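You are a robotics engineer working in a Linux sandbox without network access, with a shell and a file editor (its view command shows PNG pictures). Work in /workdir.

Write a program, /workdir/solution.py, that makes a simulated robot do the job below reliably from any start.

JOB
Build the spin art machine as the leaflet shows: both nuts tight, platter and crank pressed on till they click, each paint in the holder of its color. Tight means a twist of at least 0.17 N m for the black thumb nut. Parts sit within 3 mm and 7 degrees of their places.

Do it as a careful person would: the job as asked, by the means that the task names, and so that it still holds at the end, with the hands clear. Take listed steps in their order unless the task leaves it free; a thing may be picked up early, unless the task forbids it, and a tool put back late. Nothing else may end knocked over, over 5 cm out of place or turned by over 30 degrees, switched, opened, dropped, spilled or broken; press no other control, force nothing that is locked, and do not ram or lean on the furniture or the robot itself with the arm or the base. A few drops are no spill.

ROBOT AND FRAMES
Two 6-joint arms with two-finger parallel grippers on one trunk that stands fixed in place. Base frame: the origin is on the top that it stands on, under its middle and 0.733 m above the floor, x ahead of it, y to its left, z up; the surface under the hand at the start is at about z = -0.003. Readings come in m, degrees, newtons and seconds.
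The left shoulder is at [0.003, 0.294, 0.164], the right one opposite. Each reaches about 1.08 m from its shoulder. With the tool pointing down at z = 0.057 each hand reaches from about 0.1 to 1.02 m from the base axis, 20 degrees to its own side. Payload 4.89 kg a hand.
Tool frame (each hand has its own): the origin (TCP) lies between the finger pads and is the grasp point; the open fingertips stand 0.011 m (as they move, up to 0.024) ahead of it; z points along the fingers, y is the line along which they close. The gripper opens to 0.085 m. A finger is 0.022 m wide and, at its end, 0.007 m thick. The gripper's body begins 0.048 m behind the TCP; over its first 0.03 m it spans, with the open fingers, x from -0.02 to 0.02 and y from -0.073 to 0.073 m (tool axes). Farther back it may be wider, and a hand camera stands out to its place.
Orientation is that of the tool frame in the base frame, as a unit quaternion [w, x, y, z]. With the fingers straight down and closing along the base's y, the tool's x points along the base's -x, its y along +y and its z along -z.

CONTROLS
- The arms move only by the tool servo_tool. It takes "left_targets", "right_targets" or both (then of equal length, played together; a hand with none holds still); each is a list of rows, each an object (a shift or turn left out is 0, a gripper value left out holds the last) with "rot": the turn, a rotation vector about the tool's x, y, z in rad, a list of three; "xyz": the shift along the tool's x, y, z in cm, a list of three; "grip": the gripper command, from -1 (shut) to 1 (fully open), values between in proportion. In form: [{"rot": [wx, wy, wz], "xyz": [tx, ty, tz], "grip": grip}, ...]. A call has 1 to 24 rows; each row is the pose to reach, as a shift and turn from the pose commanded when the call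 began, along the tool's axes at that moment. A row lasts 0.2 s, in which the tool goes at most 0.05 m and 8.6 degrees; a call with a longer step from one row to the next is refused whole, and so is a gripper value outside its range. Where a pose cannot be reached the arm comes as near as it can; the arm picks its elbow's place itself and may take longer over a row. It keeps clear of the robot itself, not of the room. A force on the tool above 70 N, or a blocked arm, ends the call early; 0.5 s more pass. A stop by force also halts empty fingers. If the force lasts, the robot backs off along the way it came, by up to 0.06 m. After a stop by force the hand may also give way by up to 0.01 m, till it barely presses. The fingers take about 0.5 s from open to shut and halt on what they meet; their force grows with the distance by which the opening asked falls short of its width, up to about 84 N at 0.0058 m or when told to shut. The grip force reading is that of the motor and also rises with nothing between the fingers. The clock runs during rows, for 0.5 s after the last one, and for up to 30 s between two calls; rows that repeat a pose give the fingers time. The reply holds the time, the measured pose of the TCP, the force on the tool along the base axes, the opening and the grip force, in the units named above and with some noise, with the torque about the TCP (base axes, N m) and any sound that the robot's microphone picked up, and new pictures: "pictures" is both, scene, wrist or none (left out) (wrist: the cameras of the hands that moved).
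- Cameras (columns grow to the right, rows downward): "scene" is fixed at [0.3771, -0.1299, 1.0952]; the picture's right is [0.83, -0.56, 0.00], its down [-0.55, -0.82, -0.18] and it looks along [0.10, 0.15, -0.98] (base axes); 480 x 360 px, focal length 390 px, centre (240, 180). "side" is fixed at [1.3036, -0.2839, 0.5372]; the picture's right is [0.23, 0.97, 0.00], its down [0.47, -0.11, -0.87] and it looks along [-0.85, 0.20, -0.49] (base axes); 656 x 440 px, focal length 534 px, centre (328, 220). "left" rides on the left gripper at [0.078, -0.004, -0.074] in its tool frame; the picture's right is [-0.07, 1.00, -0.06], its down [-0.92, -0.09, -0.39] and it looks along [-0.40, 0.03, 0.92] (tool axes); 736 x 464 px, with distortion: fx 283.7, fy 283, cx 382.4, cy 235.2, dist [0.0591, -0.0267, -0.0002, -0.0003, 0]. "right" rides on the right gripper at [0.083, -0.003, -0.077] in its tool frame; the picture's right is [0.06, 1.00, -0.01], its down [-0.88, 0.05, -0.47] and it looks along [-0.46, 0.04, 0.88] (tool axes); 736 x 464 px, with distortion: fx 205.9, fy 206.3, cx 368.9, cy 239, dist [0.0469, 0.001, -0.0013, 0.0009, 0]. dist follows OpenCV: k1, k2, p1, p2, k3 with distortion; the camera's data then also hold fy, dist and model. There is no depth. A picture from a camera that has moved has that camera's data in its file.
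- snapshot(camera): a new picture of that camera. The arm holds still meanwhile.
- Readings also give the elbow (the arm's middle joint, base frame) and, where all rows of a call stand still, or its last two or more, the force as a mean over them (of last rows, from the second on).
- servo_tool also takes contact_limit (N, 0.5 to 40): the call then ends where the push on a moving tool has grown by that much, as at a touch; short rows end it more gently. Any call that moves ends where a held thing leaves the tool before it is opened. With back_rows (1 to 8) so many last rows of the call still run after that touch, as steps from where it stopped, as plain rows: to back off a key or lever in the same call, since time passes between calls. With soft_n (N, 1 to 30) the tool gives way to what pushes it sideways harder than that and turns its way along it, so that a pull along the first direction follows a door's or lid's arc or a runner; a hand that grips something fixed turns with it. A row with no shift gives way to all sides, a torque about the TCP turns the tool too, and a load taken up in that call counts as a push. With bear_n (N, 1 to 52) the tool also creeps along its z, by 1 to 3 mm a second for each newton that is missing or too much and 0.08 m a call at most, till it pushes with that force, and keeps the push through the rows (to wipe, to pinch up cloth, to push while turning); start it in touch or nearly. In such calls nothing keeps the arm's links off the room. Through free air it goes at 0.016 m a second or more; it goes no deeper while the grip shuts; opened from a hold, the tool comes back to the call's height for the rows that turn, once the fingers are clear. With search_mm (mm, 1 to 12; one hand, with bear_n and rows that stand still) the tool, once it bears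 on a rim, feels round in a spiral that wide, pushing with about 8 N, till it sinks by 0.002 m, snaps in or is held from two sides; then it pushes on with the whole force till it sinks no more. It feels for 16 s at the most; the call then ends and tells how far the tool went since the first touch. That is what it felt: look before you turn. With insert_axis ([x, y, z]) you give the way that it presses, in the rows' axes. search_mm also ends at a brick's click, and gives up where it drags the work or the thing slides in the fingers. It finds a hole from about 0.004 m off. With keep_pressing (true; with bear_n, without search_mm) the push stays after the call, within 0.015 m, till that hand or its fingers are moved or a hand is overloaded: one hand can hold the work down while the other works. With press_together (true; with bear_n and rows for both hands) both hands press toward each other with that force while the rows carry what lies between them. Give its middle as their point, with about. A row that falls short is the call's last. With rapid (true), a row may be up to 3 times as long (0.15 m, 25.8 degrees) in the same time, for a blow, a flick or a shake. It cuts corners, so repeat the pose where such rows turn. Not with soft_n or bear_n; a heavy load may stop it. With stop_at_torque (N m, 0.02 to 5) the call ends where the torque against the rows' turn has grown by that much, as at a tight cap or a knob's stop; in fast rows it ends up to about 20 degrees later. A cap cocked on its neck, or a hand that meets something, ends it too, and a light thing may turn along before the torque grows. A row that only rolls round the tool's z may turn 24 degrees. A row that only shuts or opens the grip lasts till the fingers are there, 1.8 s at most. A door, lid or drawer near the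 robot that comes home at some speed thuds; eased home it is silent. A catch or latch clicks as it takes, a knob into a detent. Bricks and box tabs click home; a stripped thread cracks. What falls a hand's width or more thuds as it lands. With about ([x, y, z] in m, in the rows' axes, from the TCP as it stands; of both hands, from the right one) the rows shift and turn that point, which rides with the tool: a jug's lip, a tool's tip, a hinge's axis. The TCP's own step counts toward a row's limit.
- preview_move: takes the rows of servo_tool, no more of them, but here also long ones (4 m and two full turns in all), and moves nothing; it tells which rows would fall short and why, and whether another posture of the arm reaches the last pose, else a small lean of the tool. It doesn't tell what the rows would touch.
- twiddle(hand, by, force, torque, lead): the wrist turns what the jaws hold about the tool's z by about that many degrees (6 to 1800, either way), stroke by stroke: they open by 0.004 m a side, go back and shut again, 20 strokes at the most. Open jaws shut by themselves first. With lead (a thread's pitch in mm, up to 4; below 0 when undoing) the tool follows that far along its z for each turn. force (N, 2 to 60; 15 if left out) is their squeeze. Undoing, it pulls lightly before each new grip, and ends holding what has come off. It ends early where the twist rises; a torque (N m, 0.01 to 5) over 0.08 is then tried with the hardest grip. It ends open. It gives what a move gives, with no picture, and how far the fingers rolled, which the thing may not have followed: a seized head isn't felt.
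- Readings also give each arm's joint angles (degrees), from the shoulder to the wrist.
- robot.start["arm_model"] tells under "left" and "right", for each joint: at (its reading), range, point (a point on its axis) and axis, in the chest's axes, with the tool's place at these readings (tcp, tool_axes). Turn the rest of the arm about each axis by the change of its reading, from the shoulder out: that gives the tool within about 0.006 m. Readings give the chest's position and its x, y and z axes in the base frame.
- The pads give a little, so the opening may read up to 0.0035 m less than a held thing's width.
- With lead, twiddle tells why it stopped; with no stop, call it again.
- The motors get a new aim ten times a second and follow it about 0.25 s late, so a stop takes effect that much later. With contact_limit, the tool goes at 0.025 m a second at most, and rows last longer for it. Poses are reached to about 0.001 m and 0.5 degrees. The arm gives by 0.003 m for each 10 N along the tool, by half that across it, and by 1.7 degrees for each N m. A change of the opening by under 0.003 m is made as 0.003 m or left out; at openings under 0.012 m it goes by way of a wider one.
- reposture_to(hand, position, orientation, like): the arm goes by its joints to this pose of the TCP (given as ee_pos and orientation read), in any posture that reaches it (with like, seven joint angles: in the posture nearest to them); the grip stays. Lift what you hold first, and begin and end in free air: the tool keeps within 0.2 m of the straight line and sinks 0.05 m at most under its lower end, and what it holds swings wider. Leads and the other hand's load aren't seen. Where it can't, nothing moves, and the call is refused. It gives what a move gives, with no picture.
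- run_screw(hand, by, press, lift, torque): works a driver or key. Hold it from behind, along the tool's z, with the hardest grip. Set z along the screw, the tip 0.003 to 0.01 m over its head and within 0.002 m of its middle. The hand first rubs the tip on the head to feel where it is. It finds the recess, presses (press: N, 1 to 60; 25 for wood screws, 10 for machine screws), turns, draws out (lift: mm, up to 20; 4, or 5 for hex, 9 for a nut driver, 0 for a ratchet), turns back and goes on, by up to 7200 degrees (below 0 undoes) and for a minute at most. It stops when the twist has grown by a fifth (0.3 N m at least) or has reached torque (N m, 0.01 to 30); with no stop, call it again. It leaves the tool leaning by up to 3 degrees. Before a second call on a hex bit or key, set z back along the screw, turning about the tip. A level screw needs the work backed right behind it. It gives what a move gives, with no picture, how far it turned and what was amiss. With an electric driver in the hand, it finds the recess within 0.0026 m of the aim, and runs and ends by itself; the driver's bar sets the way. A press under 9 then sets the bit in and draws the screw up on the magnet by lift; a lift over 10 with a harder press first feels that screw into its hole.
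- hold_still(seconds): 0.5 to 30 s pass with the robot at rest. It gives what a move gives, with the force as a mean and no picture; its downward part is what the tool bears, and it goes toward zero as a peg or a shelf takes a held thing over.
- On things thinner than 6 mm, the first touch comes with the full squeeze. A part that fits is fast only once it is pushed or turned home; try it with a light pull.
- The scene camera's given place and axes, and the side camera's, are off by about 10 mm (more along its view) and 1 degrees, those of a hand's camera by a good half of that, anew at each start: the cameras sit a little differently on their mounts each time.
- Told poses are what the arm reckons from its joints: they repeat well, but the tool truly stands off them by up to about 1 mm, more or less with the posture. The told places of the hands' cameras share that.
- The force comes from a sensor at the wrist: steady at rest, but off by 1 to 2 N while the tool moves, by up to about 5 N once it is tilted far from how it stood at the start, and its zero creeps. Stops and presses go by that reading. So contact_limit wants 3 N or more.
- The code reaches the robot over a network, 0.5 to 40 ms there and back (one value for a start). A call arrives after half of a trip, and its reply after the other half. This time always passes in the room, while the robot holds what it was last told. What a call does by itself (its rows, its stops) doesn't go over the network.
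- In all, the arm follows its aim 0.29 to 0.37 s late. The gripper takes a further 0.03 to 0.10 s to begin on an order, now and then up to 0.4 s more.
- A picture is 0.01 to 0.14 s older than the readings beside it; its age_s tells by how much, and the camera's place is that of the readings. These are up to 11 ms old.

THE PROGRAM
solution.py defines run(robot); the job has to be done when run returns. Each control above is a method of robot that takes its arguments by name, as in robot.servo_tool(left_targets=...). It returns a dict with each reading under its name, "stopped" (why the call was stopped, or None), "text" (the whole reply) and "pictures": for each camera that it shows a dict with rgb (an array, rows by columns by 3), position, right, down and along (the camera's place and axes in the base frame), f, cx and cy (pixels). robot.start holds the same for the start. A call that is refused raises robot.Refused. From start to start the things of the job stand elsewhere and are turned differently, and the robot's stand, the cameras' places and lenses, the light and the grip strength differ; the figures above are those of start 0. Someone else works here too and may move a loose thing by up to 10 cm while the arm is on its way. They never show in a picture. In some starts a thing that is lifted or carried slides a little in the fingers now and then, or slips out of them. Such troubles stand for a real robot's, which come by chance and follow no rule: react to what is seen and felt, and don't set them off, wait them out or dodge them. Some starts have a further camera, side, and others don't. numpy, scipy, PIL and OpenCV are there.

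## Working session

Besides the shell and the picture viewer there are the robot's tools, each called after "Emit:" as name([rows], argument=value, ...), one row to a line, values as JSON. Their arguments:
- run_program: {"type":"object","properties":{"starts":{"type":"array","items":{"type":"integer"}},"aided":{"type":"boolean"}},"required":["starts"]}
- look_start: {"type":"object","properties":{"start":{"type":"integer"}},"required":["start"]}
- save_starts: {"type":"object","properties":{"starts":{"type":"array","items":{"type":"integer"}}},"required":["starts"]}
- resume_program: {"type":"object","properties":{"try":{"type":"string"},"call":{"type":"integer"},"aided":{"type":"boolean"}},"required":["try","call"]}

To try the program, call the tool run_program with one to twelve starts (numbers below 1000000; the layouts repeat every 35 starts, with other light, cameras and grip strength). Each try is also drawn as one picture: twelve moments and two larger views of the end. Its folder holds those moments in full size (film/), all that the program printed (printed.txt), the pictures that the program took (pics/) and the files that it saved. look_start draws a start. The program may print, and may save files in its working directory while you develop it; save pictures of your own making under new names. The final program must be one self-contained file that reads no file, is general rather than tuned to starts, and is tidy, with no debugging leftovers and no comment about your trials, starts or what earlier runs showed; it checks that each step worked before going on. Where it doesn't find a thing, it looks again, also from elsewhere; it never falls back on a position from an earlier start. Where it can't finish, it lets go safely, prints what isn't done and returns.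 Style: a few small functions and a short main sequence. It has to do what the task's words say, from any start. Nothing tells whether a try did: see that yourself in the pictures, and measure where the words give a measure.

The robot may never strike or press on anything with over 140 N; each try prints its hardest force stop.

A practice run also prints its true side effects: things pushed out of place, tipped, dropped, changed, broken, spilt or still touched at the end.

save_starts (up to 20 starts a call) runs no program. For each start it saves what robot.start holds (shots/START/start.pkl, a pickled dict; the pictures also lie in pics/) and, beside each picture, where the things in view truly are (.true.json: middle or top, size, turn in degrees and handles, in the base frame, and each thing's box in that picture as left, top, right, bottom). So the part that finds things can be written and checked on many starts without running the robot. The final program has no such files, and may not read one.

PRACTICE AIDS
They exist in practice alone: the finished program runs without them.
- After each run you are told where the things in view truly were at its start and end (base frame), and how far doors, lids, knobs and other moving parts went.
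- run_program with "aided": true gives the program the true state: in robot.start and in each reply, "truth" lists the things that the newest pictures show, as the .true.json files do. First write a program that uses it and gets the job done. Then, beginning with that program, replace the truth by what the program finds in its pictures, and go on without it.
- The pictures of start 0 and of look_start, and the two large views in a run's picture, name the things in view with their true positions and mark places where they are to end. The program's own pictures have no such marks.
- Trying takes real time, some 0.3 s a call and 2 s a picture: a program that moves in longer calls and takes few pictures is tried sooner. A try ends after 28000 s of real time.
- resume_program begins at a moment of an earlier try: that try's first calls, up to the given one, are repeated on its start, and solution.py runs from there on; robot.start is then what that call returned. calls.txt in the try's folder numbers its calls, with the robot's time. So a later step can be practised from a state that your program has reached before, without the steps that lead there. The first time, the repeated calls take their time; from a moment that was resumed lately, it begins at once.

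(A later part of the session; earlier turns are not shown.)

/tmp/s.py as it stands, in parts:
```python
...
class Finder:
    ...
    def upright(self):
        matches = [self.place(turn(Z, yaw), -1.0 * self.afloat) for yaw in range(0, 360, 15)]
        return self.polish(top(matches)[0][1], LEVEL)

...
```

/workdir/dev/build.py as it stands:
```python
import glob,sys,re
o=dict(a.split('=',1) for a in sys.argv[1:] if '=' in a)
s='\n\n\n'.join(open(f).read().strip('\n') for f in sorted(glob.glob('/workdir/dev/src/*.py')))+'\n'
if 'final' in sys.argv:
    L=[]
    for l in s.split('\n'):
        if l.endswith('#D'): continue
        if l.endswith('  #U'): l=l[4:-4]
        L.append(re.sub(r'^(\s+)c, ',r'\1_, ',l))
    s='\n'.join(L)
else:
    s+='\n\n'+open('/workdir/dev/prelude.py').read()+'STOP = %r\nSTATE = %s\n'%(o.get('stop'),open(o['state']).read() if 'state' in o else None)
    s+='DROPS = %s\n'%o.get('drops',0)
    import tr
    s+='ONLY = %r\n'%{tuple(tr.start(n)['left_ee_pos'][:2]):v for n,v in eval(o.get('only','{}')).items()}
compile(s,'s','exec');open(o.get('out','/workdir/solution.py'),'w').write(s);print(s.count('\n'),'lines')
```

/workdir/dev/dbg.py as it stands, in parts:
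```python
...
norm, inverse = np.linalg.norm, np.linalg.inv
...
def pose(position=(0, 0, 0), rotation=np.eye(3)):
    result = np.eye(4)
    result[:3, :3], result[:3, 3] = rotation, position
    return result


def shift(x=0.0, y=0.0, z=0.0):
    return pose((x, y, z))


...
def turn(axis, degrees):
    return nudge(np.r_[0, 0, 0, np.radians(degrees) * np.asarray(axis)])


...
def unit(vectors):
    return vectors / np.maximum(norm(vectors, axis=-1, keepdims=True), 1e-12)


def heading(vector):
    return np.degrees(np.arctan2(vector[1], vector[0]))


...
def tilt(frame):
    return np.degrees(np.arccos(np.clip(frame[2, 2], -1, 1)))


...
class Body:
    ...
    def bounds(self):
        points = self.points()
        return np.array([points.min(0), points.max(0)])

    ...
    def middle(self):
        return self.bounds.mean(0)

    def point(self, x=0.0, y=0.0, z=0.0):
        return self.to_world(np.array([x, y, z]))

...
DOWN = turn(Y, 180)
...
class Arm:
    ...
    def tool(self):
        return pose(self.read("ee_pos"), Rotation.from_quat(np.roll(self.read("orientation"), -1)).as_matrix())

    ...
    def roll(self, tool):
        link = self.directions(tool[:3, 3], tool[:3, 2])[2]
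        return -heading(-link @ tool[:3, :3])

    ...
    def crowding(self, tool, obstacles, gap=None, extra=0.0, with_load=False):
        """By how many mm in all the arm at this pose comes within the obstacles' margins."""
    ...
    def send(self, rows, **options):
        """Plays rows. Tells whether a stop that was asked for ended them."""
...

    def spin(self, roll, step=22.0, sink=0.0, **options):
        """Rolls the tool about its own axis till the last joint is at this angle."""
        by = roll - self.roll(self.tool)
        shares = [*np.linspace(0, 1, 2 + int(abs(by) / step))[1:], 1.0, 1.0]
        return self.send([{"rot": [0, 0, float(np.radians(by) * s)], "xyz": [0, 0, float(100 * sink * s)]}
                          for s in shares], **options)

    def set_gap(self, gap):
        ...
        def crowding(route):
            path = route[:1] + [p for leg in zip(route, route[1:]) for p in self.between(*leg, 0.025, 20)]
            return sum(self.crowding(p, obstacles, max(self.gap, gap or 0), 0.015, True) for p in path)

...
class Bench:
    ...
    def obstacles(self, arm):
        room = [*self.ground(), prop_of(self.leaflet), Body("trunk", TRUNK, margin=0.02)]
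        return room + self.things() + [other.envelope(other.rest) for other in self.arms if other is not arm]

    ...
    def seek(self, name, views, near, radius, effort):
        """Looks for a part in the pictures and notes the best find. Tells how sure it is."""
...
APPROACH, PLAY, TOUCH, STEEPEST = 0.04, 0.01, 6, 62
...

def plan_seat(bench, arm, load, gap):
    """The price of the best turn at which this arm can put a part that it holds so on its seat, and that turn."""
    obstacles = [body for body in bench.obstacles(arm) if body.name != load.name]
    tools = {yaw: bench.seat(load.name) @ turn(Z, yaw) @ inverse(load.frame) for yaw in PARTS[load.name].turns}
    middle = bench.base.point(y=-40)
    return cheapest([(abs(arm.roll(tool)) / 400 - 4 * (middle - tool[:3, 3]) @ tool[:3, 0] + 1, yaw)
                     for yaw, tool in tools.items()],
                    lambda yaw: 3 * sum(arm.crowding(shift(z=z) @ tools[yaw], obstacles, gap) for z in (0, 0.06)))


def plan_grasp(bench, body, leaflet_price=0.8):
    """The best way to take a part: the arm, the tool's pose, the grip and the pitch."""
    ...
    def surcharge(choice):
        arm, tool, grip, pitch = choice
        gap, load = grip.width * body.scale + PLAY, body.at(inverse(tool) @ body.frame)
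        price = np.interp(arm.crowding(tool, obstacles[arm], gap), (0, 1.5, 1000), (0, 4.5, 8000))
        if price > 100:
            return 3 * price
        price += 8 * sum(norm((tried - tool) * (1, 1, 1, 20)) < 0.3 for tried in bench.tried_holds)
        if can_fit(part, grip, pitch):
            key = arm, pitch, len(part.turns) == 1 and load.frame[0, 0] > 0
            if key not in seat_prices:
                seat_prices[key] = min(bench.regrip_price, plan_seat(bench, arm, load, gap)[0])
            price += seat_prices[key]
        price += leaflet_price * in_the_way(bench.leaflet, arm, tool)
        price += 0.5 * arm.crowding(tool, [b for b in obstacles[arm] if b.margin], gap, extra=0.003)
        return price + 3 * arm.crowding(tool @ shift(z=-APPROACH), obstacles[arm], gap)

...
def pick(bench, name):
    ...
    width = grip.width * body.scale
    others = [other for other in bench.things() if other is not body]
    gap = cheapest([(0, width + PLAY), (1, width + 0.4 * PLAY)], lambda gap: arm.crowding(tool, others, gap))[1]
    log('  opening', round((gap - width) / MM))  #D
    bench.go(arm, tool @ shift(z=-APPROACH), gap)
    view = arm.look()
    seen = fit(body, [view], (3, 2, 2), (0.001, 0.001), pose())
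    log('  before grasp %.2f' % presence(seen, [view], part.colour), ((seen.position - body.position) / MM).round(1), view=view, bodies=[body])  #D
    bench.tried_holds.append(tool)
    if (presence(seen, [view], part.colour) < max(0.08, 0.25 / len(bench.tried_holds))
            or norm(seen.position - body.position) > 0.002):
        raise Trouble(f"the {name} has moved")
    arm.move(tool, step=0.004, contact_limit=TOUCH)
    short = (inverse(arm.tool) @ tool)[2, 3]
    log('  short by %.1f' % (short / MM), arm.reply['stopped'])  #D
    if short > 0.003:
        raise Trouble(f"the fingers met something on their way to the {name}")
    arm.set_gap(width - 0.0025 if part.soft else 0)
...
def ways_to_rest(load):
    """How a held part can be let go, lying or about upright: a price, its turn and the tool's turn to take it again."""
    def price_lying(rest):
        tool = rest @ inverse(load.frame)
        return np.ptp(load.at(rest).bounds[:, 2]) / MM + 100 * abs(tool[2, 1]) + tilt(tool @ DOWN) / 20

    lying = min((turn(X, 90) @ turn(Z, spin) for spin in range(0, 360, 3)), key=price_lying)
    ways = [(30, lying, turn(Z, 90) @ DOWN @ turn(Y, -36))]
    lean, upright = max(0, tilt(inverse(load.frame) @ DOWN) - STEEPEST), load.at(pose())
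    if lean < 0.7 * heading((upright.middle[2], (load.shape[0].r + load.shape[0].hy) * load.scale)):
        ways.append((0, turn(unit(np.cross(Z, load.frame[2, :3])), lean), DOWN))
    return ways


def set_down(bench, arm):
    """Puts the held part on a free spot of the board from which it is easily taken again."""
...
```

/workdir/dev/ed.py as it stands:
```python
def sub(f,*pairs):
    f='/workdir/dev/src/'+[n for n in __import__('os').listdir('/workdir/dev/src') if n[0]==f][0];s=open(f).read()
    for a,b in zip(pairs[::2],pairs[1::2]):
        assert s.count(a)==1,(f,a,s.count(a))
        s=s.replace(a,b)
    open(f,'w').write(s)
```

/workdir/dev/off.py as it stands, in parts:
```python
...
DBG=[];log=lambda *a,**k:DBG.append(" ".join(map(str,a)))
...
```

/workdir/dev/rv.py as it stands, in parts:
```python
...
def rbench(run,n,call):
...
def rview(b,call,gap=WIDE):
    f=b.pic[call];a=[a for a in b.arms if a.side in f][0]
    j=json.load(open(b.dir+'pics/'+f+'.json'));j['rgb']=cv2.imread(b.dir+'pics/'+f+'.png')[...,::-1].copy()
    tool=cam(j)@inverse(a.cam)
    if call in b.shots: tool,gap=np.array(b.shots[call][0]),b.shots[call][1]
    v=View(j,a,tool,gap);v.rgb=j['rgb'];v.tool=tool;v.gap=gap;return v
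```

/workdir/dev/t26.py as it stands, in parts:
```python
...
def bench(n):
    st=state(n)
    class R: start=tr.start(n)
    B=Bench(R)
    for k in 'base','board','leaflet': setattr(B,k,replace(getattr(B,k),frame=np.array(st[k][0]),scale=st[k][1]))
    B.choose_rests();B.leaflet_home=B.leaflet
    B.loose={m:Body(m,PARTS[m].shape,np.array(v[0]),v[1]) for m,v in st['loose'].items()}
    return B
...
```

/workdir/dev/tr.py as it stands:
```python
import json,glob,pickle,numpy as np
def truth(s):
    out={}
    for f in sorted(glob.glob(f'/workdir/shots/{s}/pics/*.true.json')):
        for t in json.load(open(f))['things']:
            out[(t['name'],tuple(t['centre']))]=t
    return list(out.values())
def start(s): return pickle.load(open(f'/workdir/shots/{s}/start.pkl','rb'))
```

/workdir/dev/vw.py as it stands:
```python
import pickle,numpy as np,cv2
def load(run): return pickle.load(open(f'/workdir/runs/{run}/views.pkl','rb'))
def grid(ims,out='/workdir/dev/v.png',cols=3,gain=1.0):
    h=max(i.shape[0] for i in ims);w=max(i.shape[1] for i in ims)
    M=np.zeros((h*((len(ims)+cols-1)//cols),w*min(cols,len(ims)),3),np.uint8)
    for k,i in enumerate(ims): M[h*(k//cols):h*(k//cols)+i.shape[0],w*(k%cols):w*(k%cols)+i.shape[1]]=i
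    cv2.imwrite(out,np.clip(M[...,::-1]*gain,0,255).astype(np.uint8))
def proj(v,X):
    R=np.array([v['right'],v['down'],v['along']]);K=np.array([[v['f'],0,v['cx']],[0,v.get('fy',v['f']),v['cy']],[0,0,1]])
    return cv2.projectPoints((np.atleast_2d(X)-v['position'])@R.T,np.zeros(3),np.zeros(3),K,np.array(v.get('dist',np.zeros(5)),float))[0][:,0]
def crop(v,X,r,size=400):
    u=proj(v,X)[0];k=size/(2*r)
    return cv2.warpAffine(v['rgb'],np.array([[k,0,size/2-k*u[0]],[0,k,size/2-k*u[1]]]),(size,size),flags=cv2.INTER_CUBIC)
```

```bash
cd /workdir/dev; cat > t42.py <<'E'
from rv import *
import off
run,n,name,c,at=21,195,'crank',371,(0.654,-0.086,0.003)
b=rbench(run,n,c);b.base=b.base.at(np.array(b.shots[c][3]));b.loose.pop(name,None)
V=[rview(b,k) for k in sorted(b.pic) if k<=c][-3:];at=np.array(at)
b.seek(name,V,at,0.15,1);DBG.clear();body=b.loose[name];arm,tool,grip,pitch=plan_grasp(b,body);print(DBG)
b.loose.pop(name);arm.load=body.at(inverse(tool)@body.frame);arm.reply=dict(arm.reply);arm.reply[arm.side+'_finger_gap']=.0148
print(arm.load.frame.round(3))
for extra,rest,again in ways_to_rest(arm.load):
    rest = pose(-np.r_[arm.load.at(rest).middle[:2], arm.load.at(rest).bounds[0, 2]]) @ rest
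    t=rest@inverse(arm.load.frame);print(extra,t.round(3))
    if extra: continue
    for x in range(-350,351,100):
      for y in -100,0,100:
        R=[]
        for yaw in range(0,360,20):
            T=pose(b.board.point(x,y))@turn(Z,yaw)@t
            R.append((round(sum(arm.crowding(T@shift(z=z),b.obstacles(arm),.0248) for z in(0,-.04))),yaw,round(arm.crowding(T,[],.0248)),round(arm.roll(T)),{o.name:round(arm.crowding(T,[o],.0248)-arm.crowding(T,[],.0248)) for o in b.obstacles(arm) if arm.crowding(T,[o],.0248)>arm.crowding(T,[],.0248)}))
        print(b.board.point(x,y).round(2),min(R,key=lambda r:r[0]))
E
python t42.py
```

```text
['grasp crank at [ 0.6744 -0.0823  0.0106] tilt 91 right cost 18.1 pitch 62 tooltilt 29 gripz 10 crowd 0.0 leaf 0']
[[ 0.014 -0.469  0.883 -0.017]
 [-1.    -0.031 -0.     0.031]
 [ 0.027 -0.883 -0.469  0.033]
 [ 0.     0.     0.     1.   ]]
30 [[-0.01  -1.    -0.019  0.017]
 [-0.883 -0.     0.469 -0.015]
 [-0.469  0.022 -0.883  0.03 ]
 [ 0.     0.     0.     1.   ]]
0 [[ 0.014 -1.     0.027  0.015]
 [-0.469 -0.031 -0.883  0.023]
 [ 0.883  0.    -0.469  0.03 ]
 [ 0.     0.     0.     1.   ]]
[ 0.67 -0.41  0.  ] (144, 20, 8, -113, {'leaflet': 51, 'base': 0, 'bridge': 2, 'first nut': 16})
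[ 0.57 -0.41  0.  ] (75, 20, 10, -110, {'leaflet': 32, 'first nut': 5})
[ 0.47 -0.42  0.  ] (91, 20, 13, -106, {'leaflet': 30})
[ 0.66 -0.31  0.  ] (79, 20, 16, -94, {'leaflet': 31})
[ 0.57 -0.31  0.  ] (45, 20, 16, -87, {'base': 0, 'leaflet': 2})
[ 0.47 -0.32  0.  ] (59, 320, 0, -20, {'leaflet': 29})
[ 0.66 -0.21  0.  ] (86, 40, 5, -117, {'orange gear': 11, 'bridge': 9, 'splash guard': 28, 'leaflet': 20})
[ 0.56 -0.21  0.  ] (92, 340, 12, -26, {'leaflet': 35})
[ 0.46 -0.22  0.  ] (38, 340, 5, -24, {'base': 3, 'orange gear': 11, 'bridge': 8})
[ 0.65 -0.11  0.  ] (44, 40, 15, -101, {'splash guard': 9, 'leaflet': 5})
[ 0.55 -0.11  0.  ] (76, 0, 30, -34, {'base': 0, 'leaflet': 10})
[ 0.45 -0.12  0.  ] (71, 340, 0, -19, {'base': 6, 'purple gear': 9, 'green gear': 8, 'orange gear': 8, 'bridge': 8, 'splash guard': 5, 'leaflet': 1})
[ 0.65 -0.01  0.  ] (55, 40, 21, -87, {'leaflet': 2})
[ 0.55 -0.01  0.  ] (111, 20, 57, -46, {'bridge': 0, 'splash guard': 3})
[ 0.45 -0.02  0.  ] (65, 0, 6, -24, {'base': 6, 'purple gear': 9, 'green gear': 0, 'bridge': 8, 'splash guard': 6})
[0.64 0.09 0.  ] (51, 60, 5, -116, {'base': 2, 'bridge': 1, 'second nut': 17, 'splash guard': 8, 'leaflet': 4})
[0.54 0.08 0.  ] (96, 200, 13, 75, {'base': 6, 'splash guard': 5, 'leaflet': 32})
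[0.44 0.08 0.  ] (56, 20, 29, -33, {'base': 3})
[0.63 0.19 0.  ] (53, 60, 12, -107, {'leaflet': 23})
[0.53 0.18 0.  ] (50, 60, 16, -95, {})
[0.43 0.18 0.  ] (57, 220, 1, 60, {'base': 6, 'bridge': 8, 'second nut': 3, 'splash guard': 1, 'leaflet': 10})
[0.63 0.29 0.  ] (71, 80, 0, -135, {'leaflet': 51})
[0.53 0.28 0.  ] (44, 100, 0, -152, {'work board': 2, 'trunk': 1, 'bridge': 4})
[0.43 0.28 0.  ] (51, 220, 13, 74, {'leaflet': 14})
```

```bash
cd /workdir/dev; grep -n tried_holds src/*.py prelude.py; python - <<'E'
from ed import sub
sub('f', '''    lean, upright = max(0, tilt(inverse(load.frame) @ DOWN) - STEEPEST), load.at(pose())
    if lean < 0.7 * heading((upright.middle[2], (load.shape[0].r + load.shape[0].hy) * load.scale)):
        ways.append((0, turn(unit(np.cross(Z, load.frame[2, :3])), lean), DOWN))
''', '''    toppling = heading((load.at(pose()).middle[2], (load.shape[0].r + load.shape[0].hy) * load.scale))
    for ease in 0, 10:
        lean = max(0, tilt(inverse(load.frame) @ DOWN) - STEEPEST + ease)
        if lean < 0.7 * toppling:
            ways.append((ease, turn(unit(np.cross(Z, load.frame[2, :3])), lean), DOWN))
''', '''        price += 8 * sum(norm((tried - tool) * (1, 1, 1, 20)) < 0.3 for tried in bench.tried_holds)
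''', '''        price += sum(repetition(choice, tried) for tried in bench.tried_holds)
''', '''    bench.tried_holds.append(tool)
''', '''    bench.tried_holds.append((arm, tool, grip, pitch))
''', '''def plan_seat(''', '''def repetition(hold, earlier):
    """The price of taking a part again at the same pose, or from the same side with the same arm."""
    (arm, tool, _, pitch), (old_arm, old_tool, _, old_pitch) = hold, earlier
    same_side = arm is old_arm and pitch == old_pitch and abs(pitch) > 45
    return 8 * (norm((old_tool - tool) * (1, 1, 1, 20)) < 0.3) + 3 * same_side


def plan_seat(''')
sub('b', '''    def spin(self, roll, step=22.0, sink=0.0, **options):''', '''    def spin(self, roll):''',
'''int(abs(by) / step))[1:], 1.0, 1.0]
        return self.send([{"rot": [0, 0, float(np.radians(by) * s)], "xyz": [0, 0, float(100 * sink * s)]}
                          for s in shares], **options)
''', '''int(abs(by) / 22))[1:], 1.0, 1.0]
        self.send([{"rot": [0, 0, float(np.radians(by) * share)]} for share in shares])
''')
E
cat > t43.py <<'E'
from rv import *
import off
def attempt(b,body):
    DBG.clear();arm,tool,grip,pitch=plan_grasp(b,body)
    b.loose.pop(body.name);arm.load=body.at(inverse(tool)@body.frame);arm.reply=dict(arm.reply);arm.reply[arm.side+'_finger_gap']=.0148
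    arm.reply[arm.side+'_ee_pos']=tool[:3,3]
    def go(*a): raise StopIteration
    b.go=go;t=time.time()
    try: set_down(b,arm)
    except StopIteration: print(DBG,time.time()-t)
run,n,name,c,at=21,195,'crank',371,(0.654,-0.086,0.003)
b=rbench(run,n,c);b.base=b.base.at(np.array(b.shots[c][3]));b.loose.pop(name,None)
V=[rview(b,k) for k in sorted(b.pic) if k<=c][-3:];at=np.array(at)
b.seek(name,V,at,0.15,1);attempt(b,b.loose[name])
E
python t43.py; bash rh "[4,39-35+13]" | grep -v along
```

```text
src/e_bench.py:60:        self.loose, self.fitted, self.false_leads, self.tried_holds = {}, {}, [], []
src/e_bench.py:67:        return 7 * max(1, len(self.tried_holds) - 2)
src/e_bench.py:307:        self.tried_holds = []
src/f_job.py:45:        price += 8 * sum(norm((tried - tool) * (1, 1, 1, 20)) < 0.3 for tried in bench.tried_holds)
src/f_job.py:159:    bench.tried_holds.append(tool)
src/f_job.py:160:    if (presence(seen, [view], part.colour) < max(0.08, 0.25 / len(bench.tried_holds))
prelude.py:71:                log('GAVE UP', a[:1], h); print('GAVE UP', a[:1], h); bench.tried_holds = []
['grasp crank at [ 0.6744 -0.0823  0.0106] tilt 91 right cost 18.1 pitch 62 tooltilt 29 gripz 10 crowd 0.0 leaf 0', 'set down crank [0.55  0.193 0.004] cost 14.0 tilt 10 tooltilt 52'] 5.460741758346558
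## 4 The spin art machine is built. 1094 s robot, 50 cpu
   crank set down crank [ 0.609 -0.258 0.019] cost 34.5 tilt 90 tooltilt 12
## 17 The spin art machine is built. 1013 s robot, 38 cpu
```

```bash
cd /workdir/dev; cp ../solution.py final_022.py; python build.py; cp -r src src_bak8
```

```text
1804 lines
```

Emit:
run_program(starts=[213,214,221,216,218,220,226,227,230])

```text
start 213: the program ran to its end; ended at 1475 s after 617 calls; force stops 0; side effects: none; picture: runs/023_start213/film.png
truly, at the start (base frame, m): spin art base middle [0.521, -0.057, 0.036], turned 91.0 degrees; purple gear middle [0.341, -0.354, 0.003], turned -169.0 degrees; green gear middle [0.496, -0.294, 0.018], turned -35.0 degrees; orange gear middle [0.467, -0.428, 0.032], turned -134.0 degrees; gear bridge middle [0.671, -0.053, 0.008], turned 90.0 degrees; splash guard middle [0.462, 0.182, 0.018], turned -173.0 degrees; red paint dropper middle [0.557, 0.369, 0.032], turned 70.0 degrees; yellow paint dropper middle [0.462, 0.321, 0.032], turned -121.0 degrees; blue paint dropper middle [0.653, 0.371, 0.032], turned -19.0 degrees; black thumb nut middle [0.737, -0.274, 0.011], turned -179.0 degrees; black thumb nut middle [0.702, 0.345, 0.011], turned -122.0 degrees; white platter middle [0.529, 0.304, 0.016], turned 91.0 degrees; red crank middle [0.656, -0.335, 0.011], turned 170.0 degrees; grey work board middle [0.566, -0.056, -0.003], turned 91.0 degrees; spin art leaflet middle [0.268, -0.093, 0.124], turned 88.0 degrees
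truly, at the end (base frame, m): spin art base middle [0.521, -0.057, 0.036], turned 91.0 degrees; purple gear middle [0.501, -0.004, 0.048], turned -174.0 degrees; green gear middle [0.502, -0.057, 0.034], turned 56.0 degrees; orange gear middle [0.503, -0.11, 0.048], turned 62.0 degrees; gear bridge middle [0.502, -0.057, 0.054], turned -89.0 degrees; splash guard middle [0.501, -0.004, 0.074], turned -126.0 degrees; red paint dropper middle [0.573, -0.153, 0.048], turned -53.0 degrees; yellow paint dropper middle [0.571, -0.109, 0.048], turned -35.0 degrees; blue paint dropper middle [0.572, -0.065, 0.048], turned -110.0 degrees; black thumb nut middle [0.504, -0.19, 0.067], turned -164.0 degrees; black thumb nut middle [0.5, 0.076, 0.067], turned 106.0 degrees; white platter middle [0.501, -0.004, 0.082], turned -172.0 degrees; red crank middle [0.503, -0.094, 0.086], turned 89.0 degrees
Trying again: something slipped out of the left hand
Trying again: the yellow paint has moved
Trying again: something slipped out of the left hand
The spin art machine is built.

start 214: the program ran to its end; ended at 1404 s after 574 calls; force stops 0; side effects: none; picture: runs/023_start214/film.png
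truly, at the start (base frame, m): spin art base middle [0.509, 0.003, 0.043], turned 97.0 degrees; purple gear middle [0.715, 0.031, 0.039], turned -45.0 degrees; green gear middle [0.501, -0.224, 0.025], turned 13.0 degrees; orange gear middle [0.551, -0.418, 0.039], turned 78.0 degrees; gear bridge middle [0.658, 0.021, 0.015], turned 96.0 degrees; splash guard middle [0.443, 0.237, 0.025], turned 161.0 degrees; red paint dropper middle [0.645, 0.387, 0.039], turned -49.0 degrees; yellow paint dropper middle [0.69, 0.22, 0.039], turned 51.0 degrees; blue paint dropper middle [0.627, 0.342, 0.039], turned -38.0 degrees; black thumb nut middle [0.466, -0.339, 0.018], turned -168.0 degrees; black thumb nut middle [0.652, 0.433, 0.018], turned -71.0 degrees; white platter middle [0.468, 0.406, 0.023], turned 120.0 degrees; red crank middle [0.678, -0.269, 0.018], turned -57.0 degrees; grey work board middle [0.554, 0.008, 0.004], turned 97.0 degrees; spin art leaflet middle [0.234, -0.107, 0.131], turned 92.0 degrees
truly, at the end (base frame, m): spin art base middle [0.507, 0.01, 0.043], turned 95.0 degrees; purple gear middle [0.484, 0.061, 0.054], turned 157.0 degrees; green gear middle [0.488, 0.008, 0.04], turned 168.0 degrees; orange gear middle [0.493, -0.045, 0.054], turned 10.0 degrees; gear bridge middle [0.489, 0.008, 0.061], turned 95.0 degrees; splash guard middle [0.484, 0.06, 0.08], turned -163.0 degrees; red paint dropper middle [0.566, -0.082, 0.054], turned -164.0 degrees; yellow paint dropper middle [0.562, -0.039, 0.054], turned 7.0 degrees; blue paint dropper middle [0.558, 0.005, 0.054], turned -63.0 degrees; black thumb nut middle [0.5, -0.124, 0.074], turned 25.0 degrees; black thumb nut middle [0.476, 0.14, 0.074], turned -52.0 degrees; white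 platter middle [0.484, 0.061, 0.088], turned 151.0 degrees; red crank middle [0.491, -0.029, 0.092], turned 96.0 degrees
Trying again: something slipped out of the left hand
Trying again: something slipped out of the left hand
The spin art machine is built.

start 221: the program ran to its end; ended at 1529 s after 626 calls; force stops 0; side effects: none; picture: runs/023_start221/film.png
truly, at the start (base frame, m): spin art base middle [0.529, -0.008, 0.044], turned 85.0 degrees; purple gear middle [0.653, -0.421, 0.039], turned -121.0 degrees; green gear middle [0.47, -0.249, 0.025], turned 155.0 degrees; orange gear middle [0.447, -0.41, 0.039], turned 86.0 degrees; gear bridge middle [0.679, -0.021, 0.014], turned 84.0 degrees; splash guard middle [0.513, 0.247, 0.024], turned -175.0 degrees; red paint dropper middle [0.55, 0.411, 0.039], turned -164.0 degrees; yellow paint dropper middle [0.749, 0.146, 0.039], turned 113.0 degrees; blue paint dropper middle [0.476, 0.323, 0.039], turned 30.0 degrees; black thumb nut middle [0.65, -0.324, 0.017], turned 163.0 degrees; black thumb nut middle [0.753, 0.332, 0.017], turned 10.0 degrees; white platter middle [0.655, 0.429, 0.019], turned -140.0 degrees; red crank middle [0.724, -0.246, 0.012], turned -125.0 degrees; spin art leaflet middle [0.225, -0.067, 0.13], turned 76.0 degrees; grey work board middle [0.574, -0.012, 0.003], turned 85.0 degrees; yellow round brick middle [0.43, -0.36, -0.179], turned -94.0 degrees
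truly, at the end (base frame, m): spin art base middle [0.528, -0.008, 0.044], turned 85.0 degrees; purple gear middle [0.512, 0.048, 0.055], turned -97.0 degrees; green gear middle [0.508, -0.007, 0.041], turned -13.0 degrees; orange gear middle [0.503, -0.061, 0.055], turned 111.0 degrees; gear bridge middle [0.508, -0.006, 0.062], turned 85.0 degrees; splash guard middle [0.512, 0.048, 0.082], turned -149.0 degrees; red paint dropper middle [0.57, -0.112, 0.055], turned -139.0 degrees; yellow paint dropper middle [0.575, -0.068, 0.055], turned 20.0 degrees; blue paint dropper middle [0.578, -0.023, 0.055], turned 24.0 degrees; black thumb nut middle [0.496, -0.143, 0.075], turned 24.0 degrees; black thumb nut middle [0.52, 0.129, 0.075], turned 22.0 degrees; white platter middle [0.512, 0.048, 0.09], turned -129.0 degrees; red crank middle [0.504, -0.045, 0.094], turned 86.0 degrees
Trying again: something slipped out of the right hand
Trying again: something slipped out of the left hand
The spin art machine is built.

start 216: the program ran to its end; ended at 1243 s after 540 calls; force stops 0; side effects: none; picture: runs/023_start216/film.png
truly, at the start (base frame, m): spin art base middle [0.493, 0.007, 0.041], turned 90.0 degrees; purple gear middle [0.689, -0.362, 0.036], turned -51.0 degrees; green gear middle [0.451, -0.205, 0.023], turned 40.0 degrees; orange gear middle [0.461, -0.402, 0.036], turned -124.0 degrees; gear bridge middle [0.643, 0.008, 0.013], turned 89.0 degrees; splash guard middle [0.438, 0.237, 0.023], turned 136.0 degrees; red paint dropper middle [0.623, 0.408, 0.036], turned -27.0 degrees; yellow paint dropper middle [0.382, 0.141, 0.036], turned -44.0 degrees; blue paint dropper middle [0.705, 0.112, 0.036], turned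 -12.0 degrees; black thumb nut middle [0.55, -0.402, 0.016], turned 22.0 degrees; black thumb nut middle [0.696, 0.209, 0.016], turned -49.0 degrees; white platter middle [0.54, 0.458, 0.016], turned 84.0 degrees; red crank middle [0.715, -0.218, 0.011], turned -23.0 degrees; grey work board middle [0.538, 0.008, 0.003], turned 90.0 degrees; spin art leaflet middle [0.226, -0.005, 0.129], turned 91.0 degrees
truly, at the end (base frame, m): spin art base middle [0.49, 0.008, 0.041], turned 90.0 degrees; purple gear middle [0.472, 0.059, 0.051], turned -174.0 degrees; green gear middle [0.471, 0.009, 0.038], turned 24.0 degrees; orange gear middle [0.471, -0.042, 0.051], turned 144.0 degrees; gear bridge middle [0.471, 0.008, 0.058], turned -90.0 degrees; splash guard middle [0.472, 0.059, 0.076], turned 163.0 degrees; red paint dropper middle [0.537, -0.084, 0.051], turned 33.0 degrees; yellow paint dropper middle [0.538, -0.043, 0.051], turned 15.0 degrees; blue paint dropper middle [0.537, -0.001, 0.051], turned 71.0 degrees; black thumb nut middle [0.47, -0.119, 0.07], turned -38.0 degrees; black thumb nut middle [0.472, 0.136, 0.07], turned 113.0 degrees; white platter middle [0.472, 0.059, 0.084], turned 89.0 degrees; red crank middle [0.471, -0.027, 0.088], turned 90.0 degrees
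Trying again: something slipped out of the left hand
The spin art machine is built.

start 218: the program ran to its end; ended at 1185 s after 512 calls; force stops 0; side effects: none; picture: runs/023_start218/film.png
truly, at the start (base frame, m): spin art base middle [0.53, 0.019, 0.045], turned 96.0 degrees; purple gear middle [0.697, -0.251, 0.04], turned 165.0 degrees; green gear middle [0.436, 0.4, 0.027], turned 13.0 degrees; orange gear middle [0.665, -0.421, 0.029], turned 112.0 degrees; gear bridge middle [0.679, 0.034, 0.016], turned 95.0 degrees; splash guard middle [0.481, 0.255, 0.026], turned 142.0 degrees; red paint dropper middle [0.673, 0.35, 0.04], turned 76.0 degrees; yellow paint dropper middle [0.634, 0.46, 0.04], turned -47.0 degrees; blue paint dropper middle [0.678, 0.388, 0.04], turned 70.0 degrees; black thumb nut middle [0.781, -0.205, 0.007], turned 171.0 degrees; black thumb nut middle [0.578, 0.413, 0.019], turned -109.0 degrees; white platter middle [0.483, -0.209, 0.024], turned 53.0 degrees; red crank middle [0.727, -0.313, 0.02], turned 156.0 degrees; grey work board middle [0.574, 0.023, 0.006], turned 96.0 degrees; spin art leaflet middle [0.249, 0.026, 0.132], turned 98.0 degrees
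truly, at the end (base frame, m): spin art base middle [0.515, 0.015, 0.045], turned 100.0 degrees; purple gear middle [0.486, 0.062, 0.056], turned -153.0 degrees; green gear middle [0.496, 0.011, 0.042], turned 58.0 degrees; orange gear middle [0.506, -0.04, 0.056], turned -75.0 degrees; gear bridge middle [0.497, 0.011, 0.062], turned 100.0 degrees; splash guard middle [0.487, 0.063, 0.082], turned 167.0 degrees; red paint dropper middle [0.581, -0.071, 0.056], turned 161.0 degrees; yellow paint dropper middle [0.573, -0.028, 0.056], turned -7.0 degrees; blue paint dropper middle [0.566, 0.014, 0.056], turned -159.0 degrees; black thumb nut middle [0.52, -0.118, 0.075], turned -11.0 degrees; black thumb nut middle [0.472, 0.141, 0.075], turned 175.0 degrees; white platter middle [0.486, 0.062, 0.089], turned -11.0 degrees; red crank middle [0.503, -0.025, 0.093], turned 102.0 degrees
Trying again: the first nut is not on its seat
The spin art machine is built.

start 220: the program ran to its end; ended at 1384 s after 550 calls; force stops 0; side effects: none; picture: runs/023_start220/film.png
truly, at the start (base frame, m): spin art base middle [0.502, -0.007, 0.037], turned 88.0 degrees; purple gear middle [0.639, -0.311, 0.032], turned -167.0 degrees; green gear middle [0.485, 0.361, 0.018], turned -179.0 degrees; orange gear middle [0.439, -0.426, 0.032], turned -97.0 degrees; gear bridge middle [0.652, -0.011, 0.008], turned 87.0 degrees; splash guard middle [0.673, 0.404, 0.018], turned -86.0 degrees; red paint dropper middle [0.441, 0.188, 0.032], turned 58.0 degrees; yellow paint dropper middle [0.691, 0.307, 0.032], turned -77.0 degrees; blue paint dropper middle [0.443, 0.254, 0.032], turned -53.0 degrees; black thumb nut middle [0.453, -0.198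, 0.011], turned -5.0 degrees; black thumb nut middle [0.473, 0.284, 0.011], turned -3.0 degrees; white platter middle [0.429, -0.317, 0.016], turned -18.0 degrees; red crank middle [0.72, -0.383, 0.006], turned 81.0 degrees; grey work board middle [0.547, -0.008, -0.003], turned 88.0 degrees; spin art leaflet middle [0.233, -0.015, 0.123], turned 81.0 degrees
truly, at the end (base frame, m): spin art base middle [0.502, -0.007, 0.037], turned 88.0 degrees; purple gear middle [0.484, 0.047, 0.048], turned 24.0 degrees; green gear middle [0.482, -0.006, 0.034], turned 56.0 degrees; orange gear middle [0.481, -0.06, 0.048], turned -173.0 degrees; gear bridge middle [0.483, -0.006, 0.055], turned 89.0 degrees; splash guard middle [0.484, 0.047, 0.074], turned -57.0 degrees; red paint dropper middle [0.55, -0.107, 0.048], turned -78.0 degrees; yellow paint dropper middle [0.551, -0.062, 0.048], turned 132.0 degrees; blue paint dropper middle [0.552, -0.018, 0.048], turned 170.0 degrees; black thumb nut middle [0.479, -0.14, 0.067], turned -87.0 degrees; black thumb nut middle [0.486, 0.128, 0.067], turned -22.0 degrees; white platter middle [0.484, 0.047, 0.082], turned -4.0 degrees; red crank middle [0.481, -0.044, 0.086], turned 89.0 degrees
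Trying again: something slipped out of the right hand
The spin art machine is built.

start 226: the program ran to its end; ended at 1204 s after 531 calls; force stops 0; side effects: none; picture: runs/023_start226/film.png
truly, at the start (base frame, m): spin art base middle [0.475, -0.031, 0.039], turned 89.0 degrees; purple gear middle [0.683, -0.338, 0.035], turned -139.0 degrees; green gear middle [0.564, 0.397, 0.021], turned 8.0 degrees; orange gear middle [0.46, -0.435, 0.035], turned -11.0 degrees; gear bridge middle [0.625, -0.032, 0.011], turned 88.0 degrees; splash guard middle [0.441, 0.23, 0.021], turned 51.0 degrees; red paint dropper middle [0.417, 0.323, 0.035], turned -86.0 degrees; yellow paint dropper middle [0.431, 0.362, 0.035], turned 102.0 degrees; blue paint dropper middle [0.657, 0.325, 0.035], turned -23.0 degrees; black thumb nut middle [0.557, -0.203, 0.014], turned 55.0 degrees; black thumb nut middle [0.706, 0.275, 0.002], turned 154.0 degrees; white platter middle [0.369, -0.287, 0.019], turned 154.0 degrees; red crank middle [0.6, -0.392, 0.014], turned -48.0 degrees; grey work board middle [0.52, -0.031, 0.001], turned 89.0 degrees; spin art leaflet middle [0.226, -0.006, 0.127], turned 87.0 degrees
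truly, at the end (base frame, m): spin art base middle [0.472, -0.032, 0.039], turned 88.0 degrees; purple gear middle [0.455, 0.019, 0.05], turned 74.0 degrees; green gear middle [0.453, -0.032, 0.036], turned -156.0 degrees; orange gear middle [0.452, -0.083, 0.05], turned -176.0 degrees; gear bridge middle [0.453, -0.032, 0.056], turned -91.0 degrees; splash guard middle [0.455, 0.019, 0.075], turned 93.0 degrees; red paint dropper middle [0.518, -0.127, 0.05], turned -11.0 degrees; yellow paint dropper middle [0.519, -0.085, 0.05], turned 71.0 degrees; blue paint dropper middle [0.52, -0.043, 0.05], turned 144.0 degrees; black thumb nut middle [0.449, -0.16, 0.068], turned -41.0 degrees; black thumb nut middle [0.456, 0.097, 0.068], turned -70.0 degrees; white platter middle [0.455, 0.019, 0.082], turned 92.0 degrees; red crank middle [0.452, -0.068, 0.086], turned 87.0 degrees
Trying again: the green gear has moved
The spin art machine is built.

start 227: the program ran to its end; ended at 1380 s after 579 calls; force stops 0; side effects: none; picture: runs/023_start227/film.png
truly, at the start (base frame, m): spin art base middle [0.542, 0.034, 0.043], turned 95.0 degrees; purple gear middle [0.714, -0.167, 0.038], turned 102.0 degrees; green gear middle [0.461, -0.252, 0.024], turned -160.0 degrees; orange gear middle [0.642, -0.409, 0.027], turned -89.0 degrees; gear bridge middle [0.692, 0.047, 0.014], turned 94.0 degrees; splash guard middle [0.479, 0.292, 0.024], turned 129.0 degrees; red paint dropper middle [0.735, 0.287, 0.038], turned -112.0 degrees; yellow paint dropper middle [0.695, 0.439, 0.038], turned -76.0 degrees; blue paint dropper middle [0.709, 0.39, 0.038], turned -165.0 degrees; black thumb nut middle [0.708, -0.243, 0.017], turned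 -150.0 degrees; black thumb nut middle [0.627, 0.427, 0.017], turned -33.0 degrees; white platter middle [0.524, 0.43, 0.022], turned 42.0 degrees; red crank middle [0.788, -0.274, 0.017], turned 115.0 degrees; grey work board middle [0.587, 0.038, 0.003], turned 95.0 degrees; spin art leaflet middle [0.248, 0.051, 0.13], turned 86.0 degrees
truly, at the end (base frame, m): spin art base middle [0.531, 0.039, 0.043], turned 93.0 degrees; purple gear middle [0.509, 0.09, 0.054], turned 167.0 degrees; green gear middle [0.512, 0.037, 0.04], turned -102.0 degrees; orange gear middle [0.514, -0.016, 0.054], turned 72.0 degrees; gear bridge middle [0.512, 0.037, 0.06], turned 93.0 degrees; splash guard middle [0.51, 0.09, 0.08], turned 133.0 degrees; red paint dropper middle [0.587, -0.056, 0.054], turned 162.0 degrees; yellow paint dropper middle [0.585, -0.013, 0.054], turned -42.0 degrees; blue paint dropper middle [0.582, 0.032, 0.054], turned 122.0 degrees; black thumb nut middle [0.519, -0.096, 0.073], turned 116.0 degrees; black thumb nut middle [0.504, 0.171, 0.073], turned -144.0 degrees; white platter middle [0.509, 0.09, 0.088], turned -135.0 degrees; red crank middle [0.514, 0.0, 0.092], turned 91.0 degrees
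Trying again: something slipped out of the left hand
Trying again: the crank has slid in the fingers
Trying again: something slipped out of the left hand
The spin art machine is built.

start 230: the program ran to its end; ended at 1393 s after 548 calls; force stops 0; side effects: none; picture: runs/023_start230/film.png
truly, at the start (base frame, m): spin art base middle [0.458, -0.065, 0.035], turned 91.0 degrees; purple gear middle [0.473, -0.396, 0.031], turned 69.0 degrees; green gear middle [0.462, -0.278, 0.017], turned 139.0 degrees; orange gear middle [0.555, -0.409, 0.031], turned 100.0 degrees; gear bridge middle [0.655, -0.058, 0.007], turned 92.0 degrees; splash guard middle [0.441, 0.193, 0.017], turned -135.0 degrees; red paint dropper middle [0.683, 0.363, 0.031], turned 8.0 degrees; yellow paint dropper middle [0.507, 0.416, 0.002], turned 179.0 degrees; blue paint dropper middle [0.679, 0.293, 0.031], turned 122.0 degrees; black thumb nut middle [0.733, -0.335, 0.01], turned -54.0 degrees; black thumb nut middle [0.708, 0.109, 0.01], turned 59.0 degrees; white platter middle [0.412, 0.311, 0.015], turned 132.0 degrees; red crank middle [0.69, -0.389, 0.01], turned -101.0 degrees; grey work board middle [0.551, -0.064, -0.004], turned 93.0 degrees; spin art leaflet middle [0.216, -0.137, 0.123], turned 88.0 degrees
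truly, at the end (base frame, m): spin art base middle [0.459, -0.066, 0.035], turned 90.0 degrees; purple gear middle [0.44, -0.014, 0.046], turned -139.0 degrees; green gear middle [0.441, -0.066, 0.032], turned 66.0 degrees; orange gear middle [0.441, -0.118, 0.046], turned 85.0 degrees; gear bridge middle [0.441, -0.065, 0.053], turned -90.0 degrees; splash guard middle [0.44, -0.015, 0.071], turned -105.0 degrees; red paint dropper middle [0.509, -0.16, 0.046], turned -142.0 degrees; yellow paint dropper middle [0.509, -0.118, 0.046], turned -79.0 degrees; blue paint dropper middle [0.508, -0.075, 0.046], turned 107.0 degrees; black thumb nut middle [0.441, -0.195, 0.065], turned 29.0 degrees; black thumb nut middle [0.44, 0.064, 0.065], turned 175.0 degrees; white platter middle [0.44, -0.014, 0.079], turned 133.0 degrees; red crank middle [0.44, -0.102, 0.083], turned 91.0 degrees
Trying again: the left arm was stopped: stopped in row 2 (left hand): the arm was blocked (upper arm on something outside); the commanded pose is now the measured one
The spin art machine is built.
```

```bash
cd /workdir; grep -v -E "seek|  up [0-9]" runs/023_start230/log.txt | grep -B14 -A10 TROUBLE | cut -c1-200; grep -E "leaflet" runs/023_start230/log.txt | cut -c1-200; echo; grep -v -E "seek|  up [0-9]" runs/023_start218/log.txt | sed -n '/===== first nut/,/===== second/p' | cut -c1-200
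```

```text
 208  370 inspect [ 0.732 -0.335  0.003] left cost 15 dist 0.10 [-0.   -0.45 -0.89]
 215  380 grasp first nut at [ 0.7325 -0.335   0.0028] tilt 0 left cost 17.7 pitch 35 tooltilt 35 gripz 2.5 crowd 0.0 leaf 0
 215  380   opening 10
 218  397   before grasp 0.71 [0.2 0.1 0. ] [o029]
 219  400   short by -0.5 None
 220  402   gap 22.9 of 23.3 52.1 [1.  0.5 0.1]
 225  413   base moved [ 0.1  0.1 -0.3] 0.05 deg sup 0.80 [o030]
 225  413   load 0.64 gap 22.9 52.4 [o031]
 227  414   load 0.67 gap 22.9 51.8 [o032]
 227  414   base moved [-0.1 -0.1 -0.1] 0.02 deg sup 0.82 [o033]
 229  418   lowered to 8.3 [-0.7  1.1  6.2] off [-0.4 -0. ]
 231  422     TEXT hardest press of base, trunk or arm so far: 65 N
 231  422 inspect [ 0.441 -0.195  0.064] left cost 7 dist 0.12 [-0. -0. -1.]
 232  423     TEXT hardest press of base, trunk or arm so far: 70 N
 232  423 TROUBLE the left arm was stopped: stopped in row 2 (left hand): the arm was blocked (upper arm on something outside); the commanded pose is now the measured one
 234  425     TEXT left hand out of reach, approached as far as the arm can: row 2 (row 2: joint 3 at its end (1 is at the shoulder); short by 0.004 m and 0.0 degrees)
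 234  425     TEXT hardest press of base, trunk or arm so far: 75 N
 234  425 inspect [ 0.441 -0.195  0.064] right cost 4 dist 0.12 [-0. -0. -1.]
 241  443   base moved [-0.4 -0.6  0.3] 0.03 deg sup 0.77 [o034]
 241  443   confirm 0.76 [-0.  -0.1  0.3] [o035]
 241  443 reach over right cost 9.8 (-75, 0, 75, 140, -140)
 243  444   base moved [ 0.  -0.1  0.1] 0.02 deg sup 0.79 [o036]
 245  448   nut stands off 7.84
 248  454 hold left cost -3.3 tilt 0
 252  464   holds with [-2.3  1.7 10.7]
  20   24 leaflet [ 0.213 -0.135 -0.003] 88.0 0.32
  89  122 leaflet [ 0.217 -0.137 -0.006] 88.0 0.56
  89  122 board [ 0.5518 -0.0652  0.003 ] 93.2 leaflet [ 0.217 -0.137] 88.0

 204  363 ===== first nut
 204  363 inspect [ 0.781 -0.205  0.012] right cost 8 dist 0.10 [-0. -0. -1.]
 211  372 grasp first nut at [ 7.812e-01 -2.054e-01 -1.000e-04] tilt 0 right cost 13.4 pitch -12 tooltilt 12 gripz 2.5 crowd 0.0 leaf 0
 211  372   opening 10
 213  386   before grasp 0.62 [-0.1  0.2  0. ] [o029]
 214  389   short by 0.4 None
 215  390   gap 24.1 of 23.7 96.0 [ 1.2 -0.6  0.7]
 218  395   base moved [ 0.5 -0.  -0.2] 0.13 deg sup 0.72 [o030]
 218  395   load 0.54 gap 24.1 97.0 [o031]
 220  397   load 0.56 gap 24.1 96.6 [o032]
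 220  397   base moved [ 0.5  0.3 -0.1] 0.06 deg sup 0.73 [o033]
 222  400   lowered to 10.8 [-0.3 -0.1 -1.6] off [0.5 0.2]
 223  410   felt to 6.8 None off [-2.3 -4.7]
 224  411   lowered to 6.9 [  2.7 -12.3  11.6] off [-2.6 -4.5]
 226  415 inspect [ 0.524 -0.114  0.075] right cost 6 dist 0.12 [-0. -0. -1.]
 231  421   base moved [-7.1  0.6 -0.3] 0.19 deg sup 0.40 [o034]
 231  421   confirm 0.48 [ 2.9 -3.8  3. ] [o035]
 231  421 TROUBLE the first nut is not on its seat
 231  421 inspect [ 0.517 -0.113  0.074] right cost 6 dist 0.12 [-0. -0. -1.]
 236  426   base moved [-7.5 -7.1  0.1] 5.07 deg sup 0.76 [o036]
 236  426   confirm 0.71 [-0.1  0.1 -1.4] [o037]
 236  426 reach over right cost 10.8 (-75, 0, 75, 140, -140)
 238  430   base moved [-0.3  0.   0.2] 0.02 deg sup 0.78 [o038]
 240  435   nut stands off 5.76
 243  440 hold left cost -3.3 tilt 0
 247  450   holds with [-2.4  1.6 11.1]
 248  513   twiddle 1130.0 7 None sunk 0.5 None [-1.7, 2.1, 11.6]
 250  578   twiddle 769.0 7 the twist at the wrist rose to the torque asked for sunk 0.6 None [1.2, 0.0, 12.3]
 257  594   nut stands off 0.53
 258  595 ===== second nut
```

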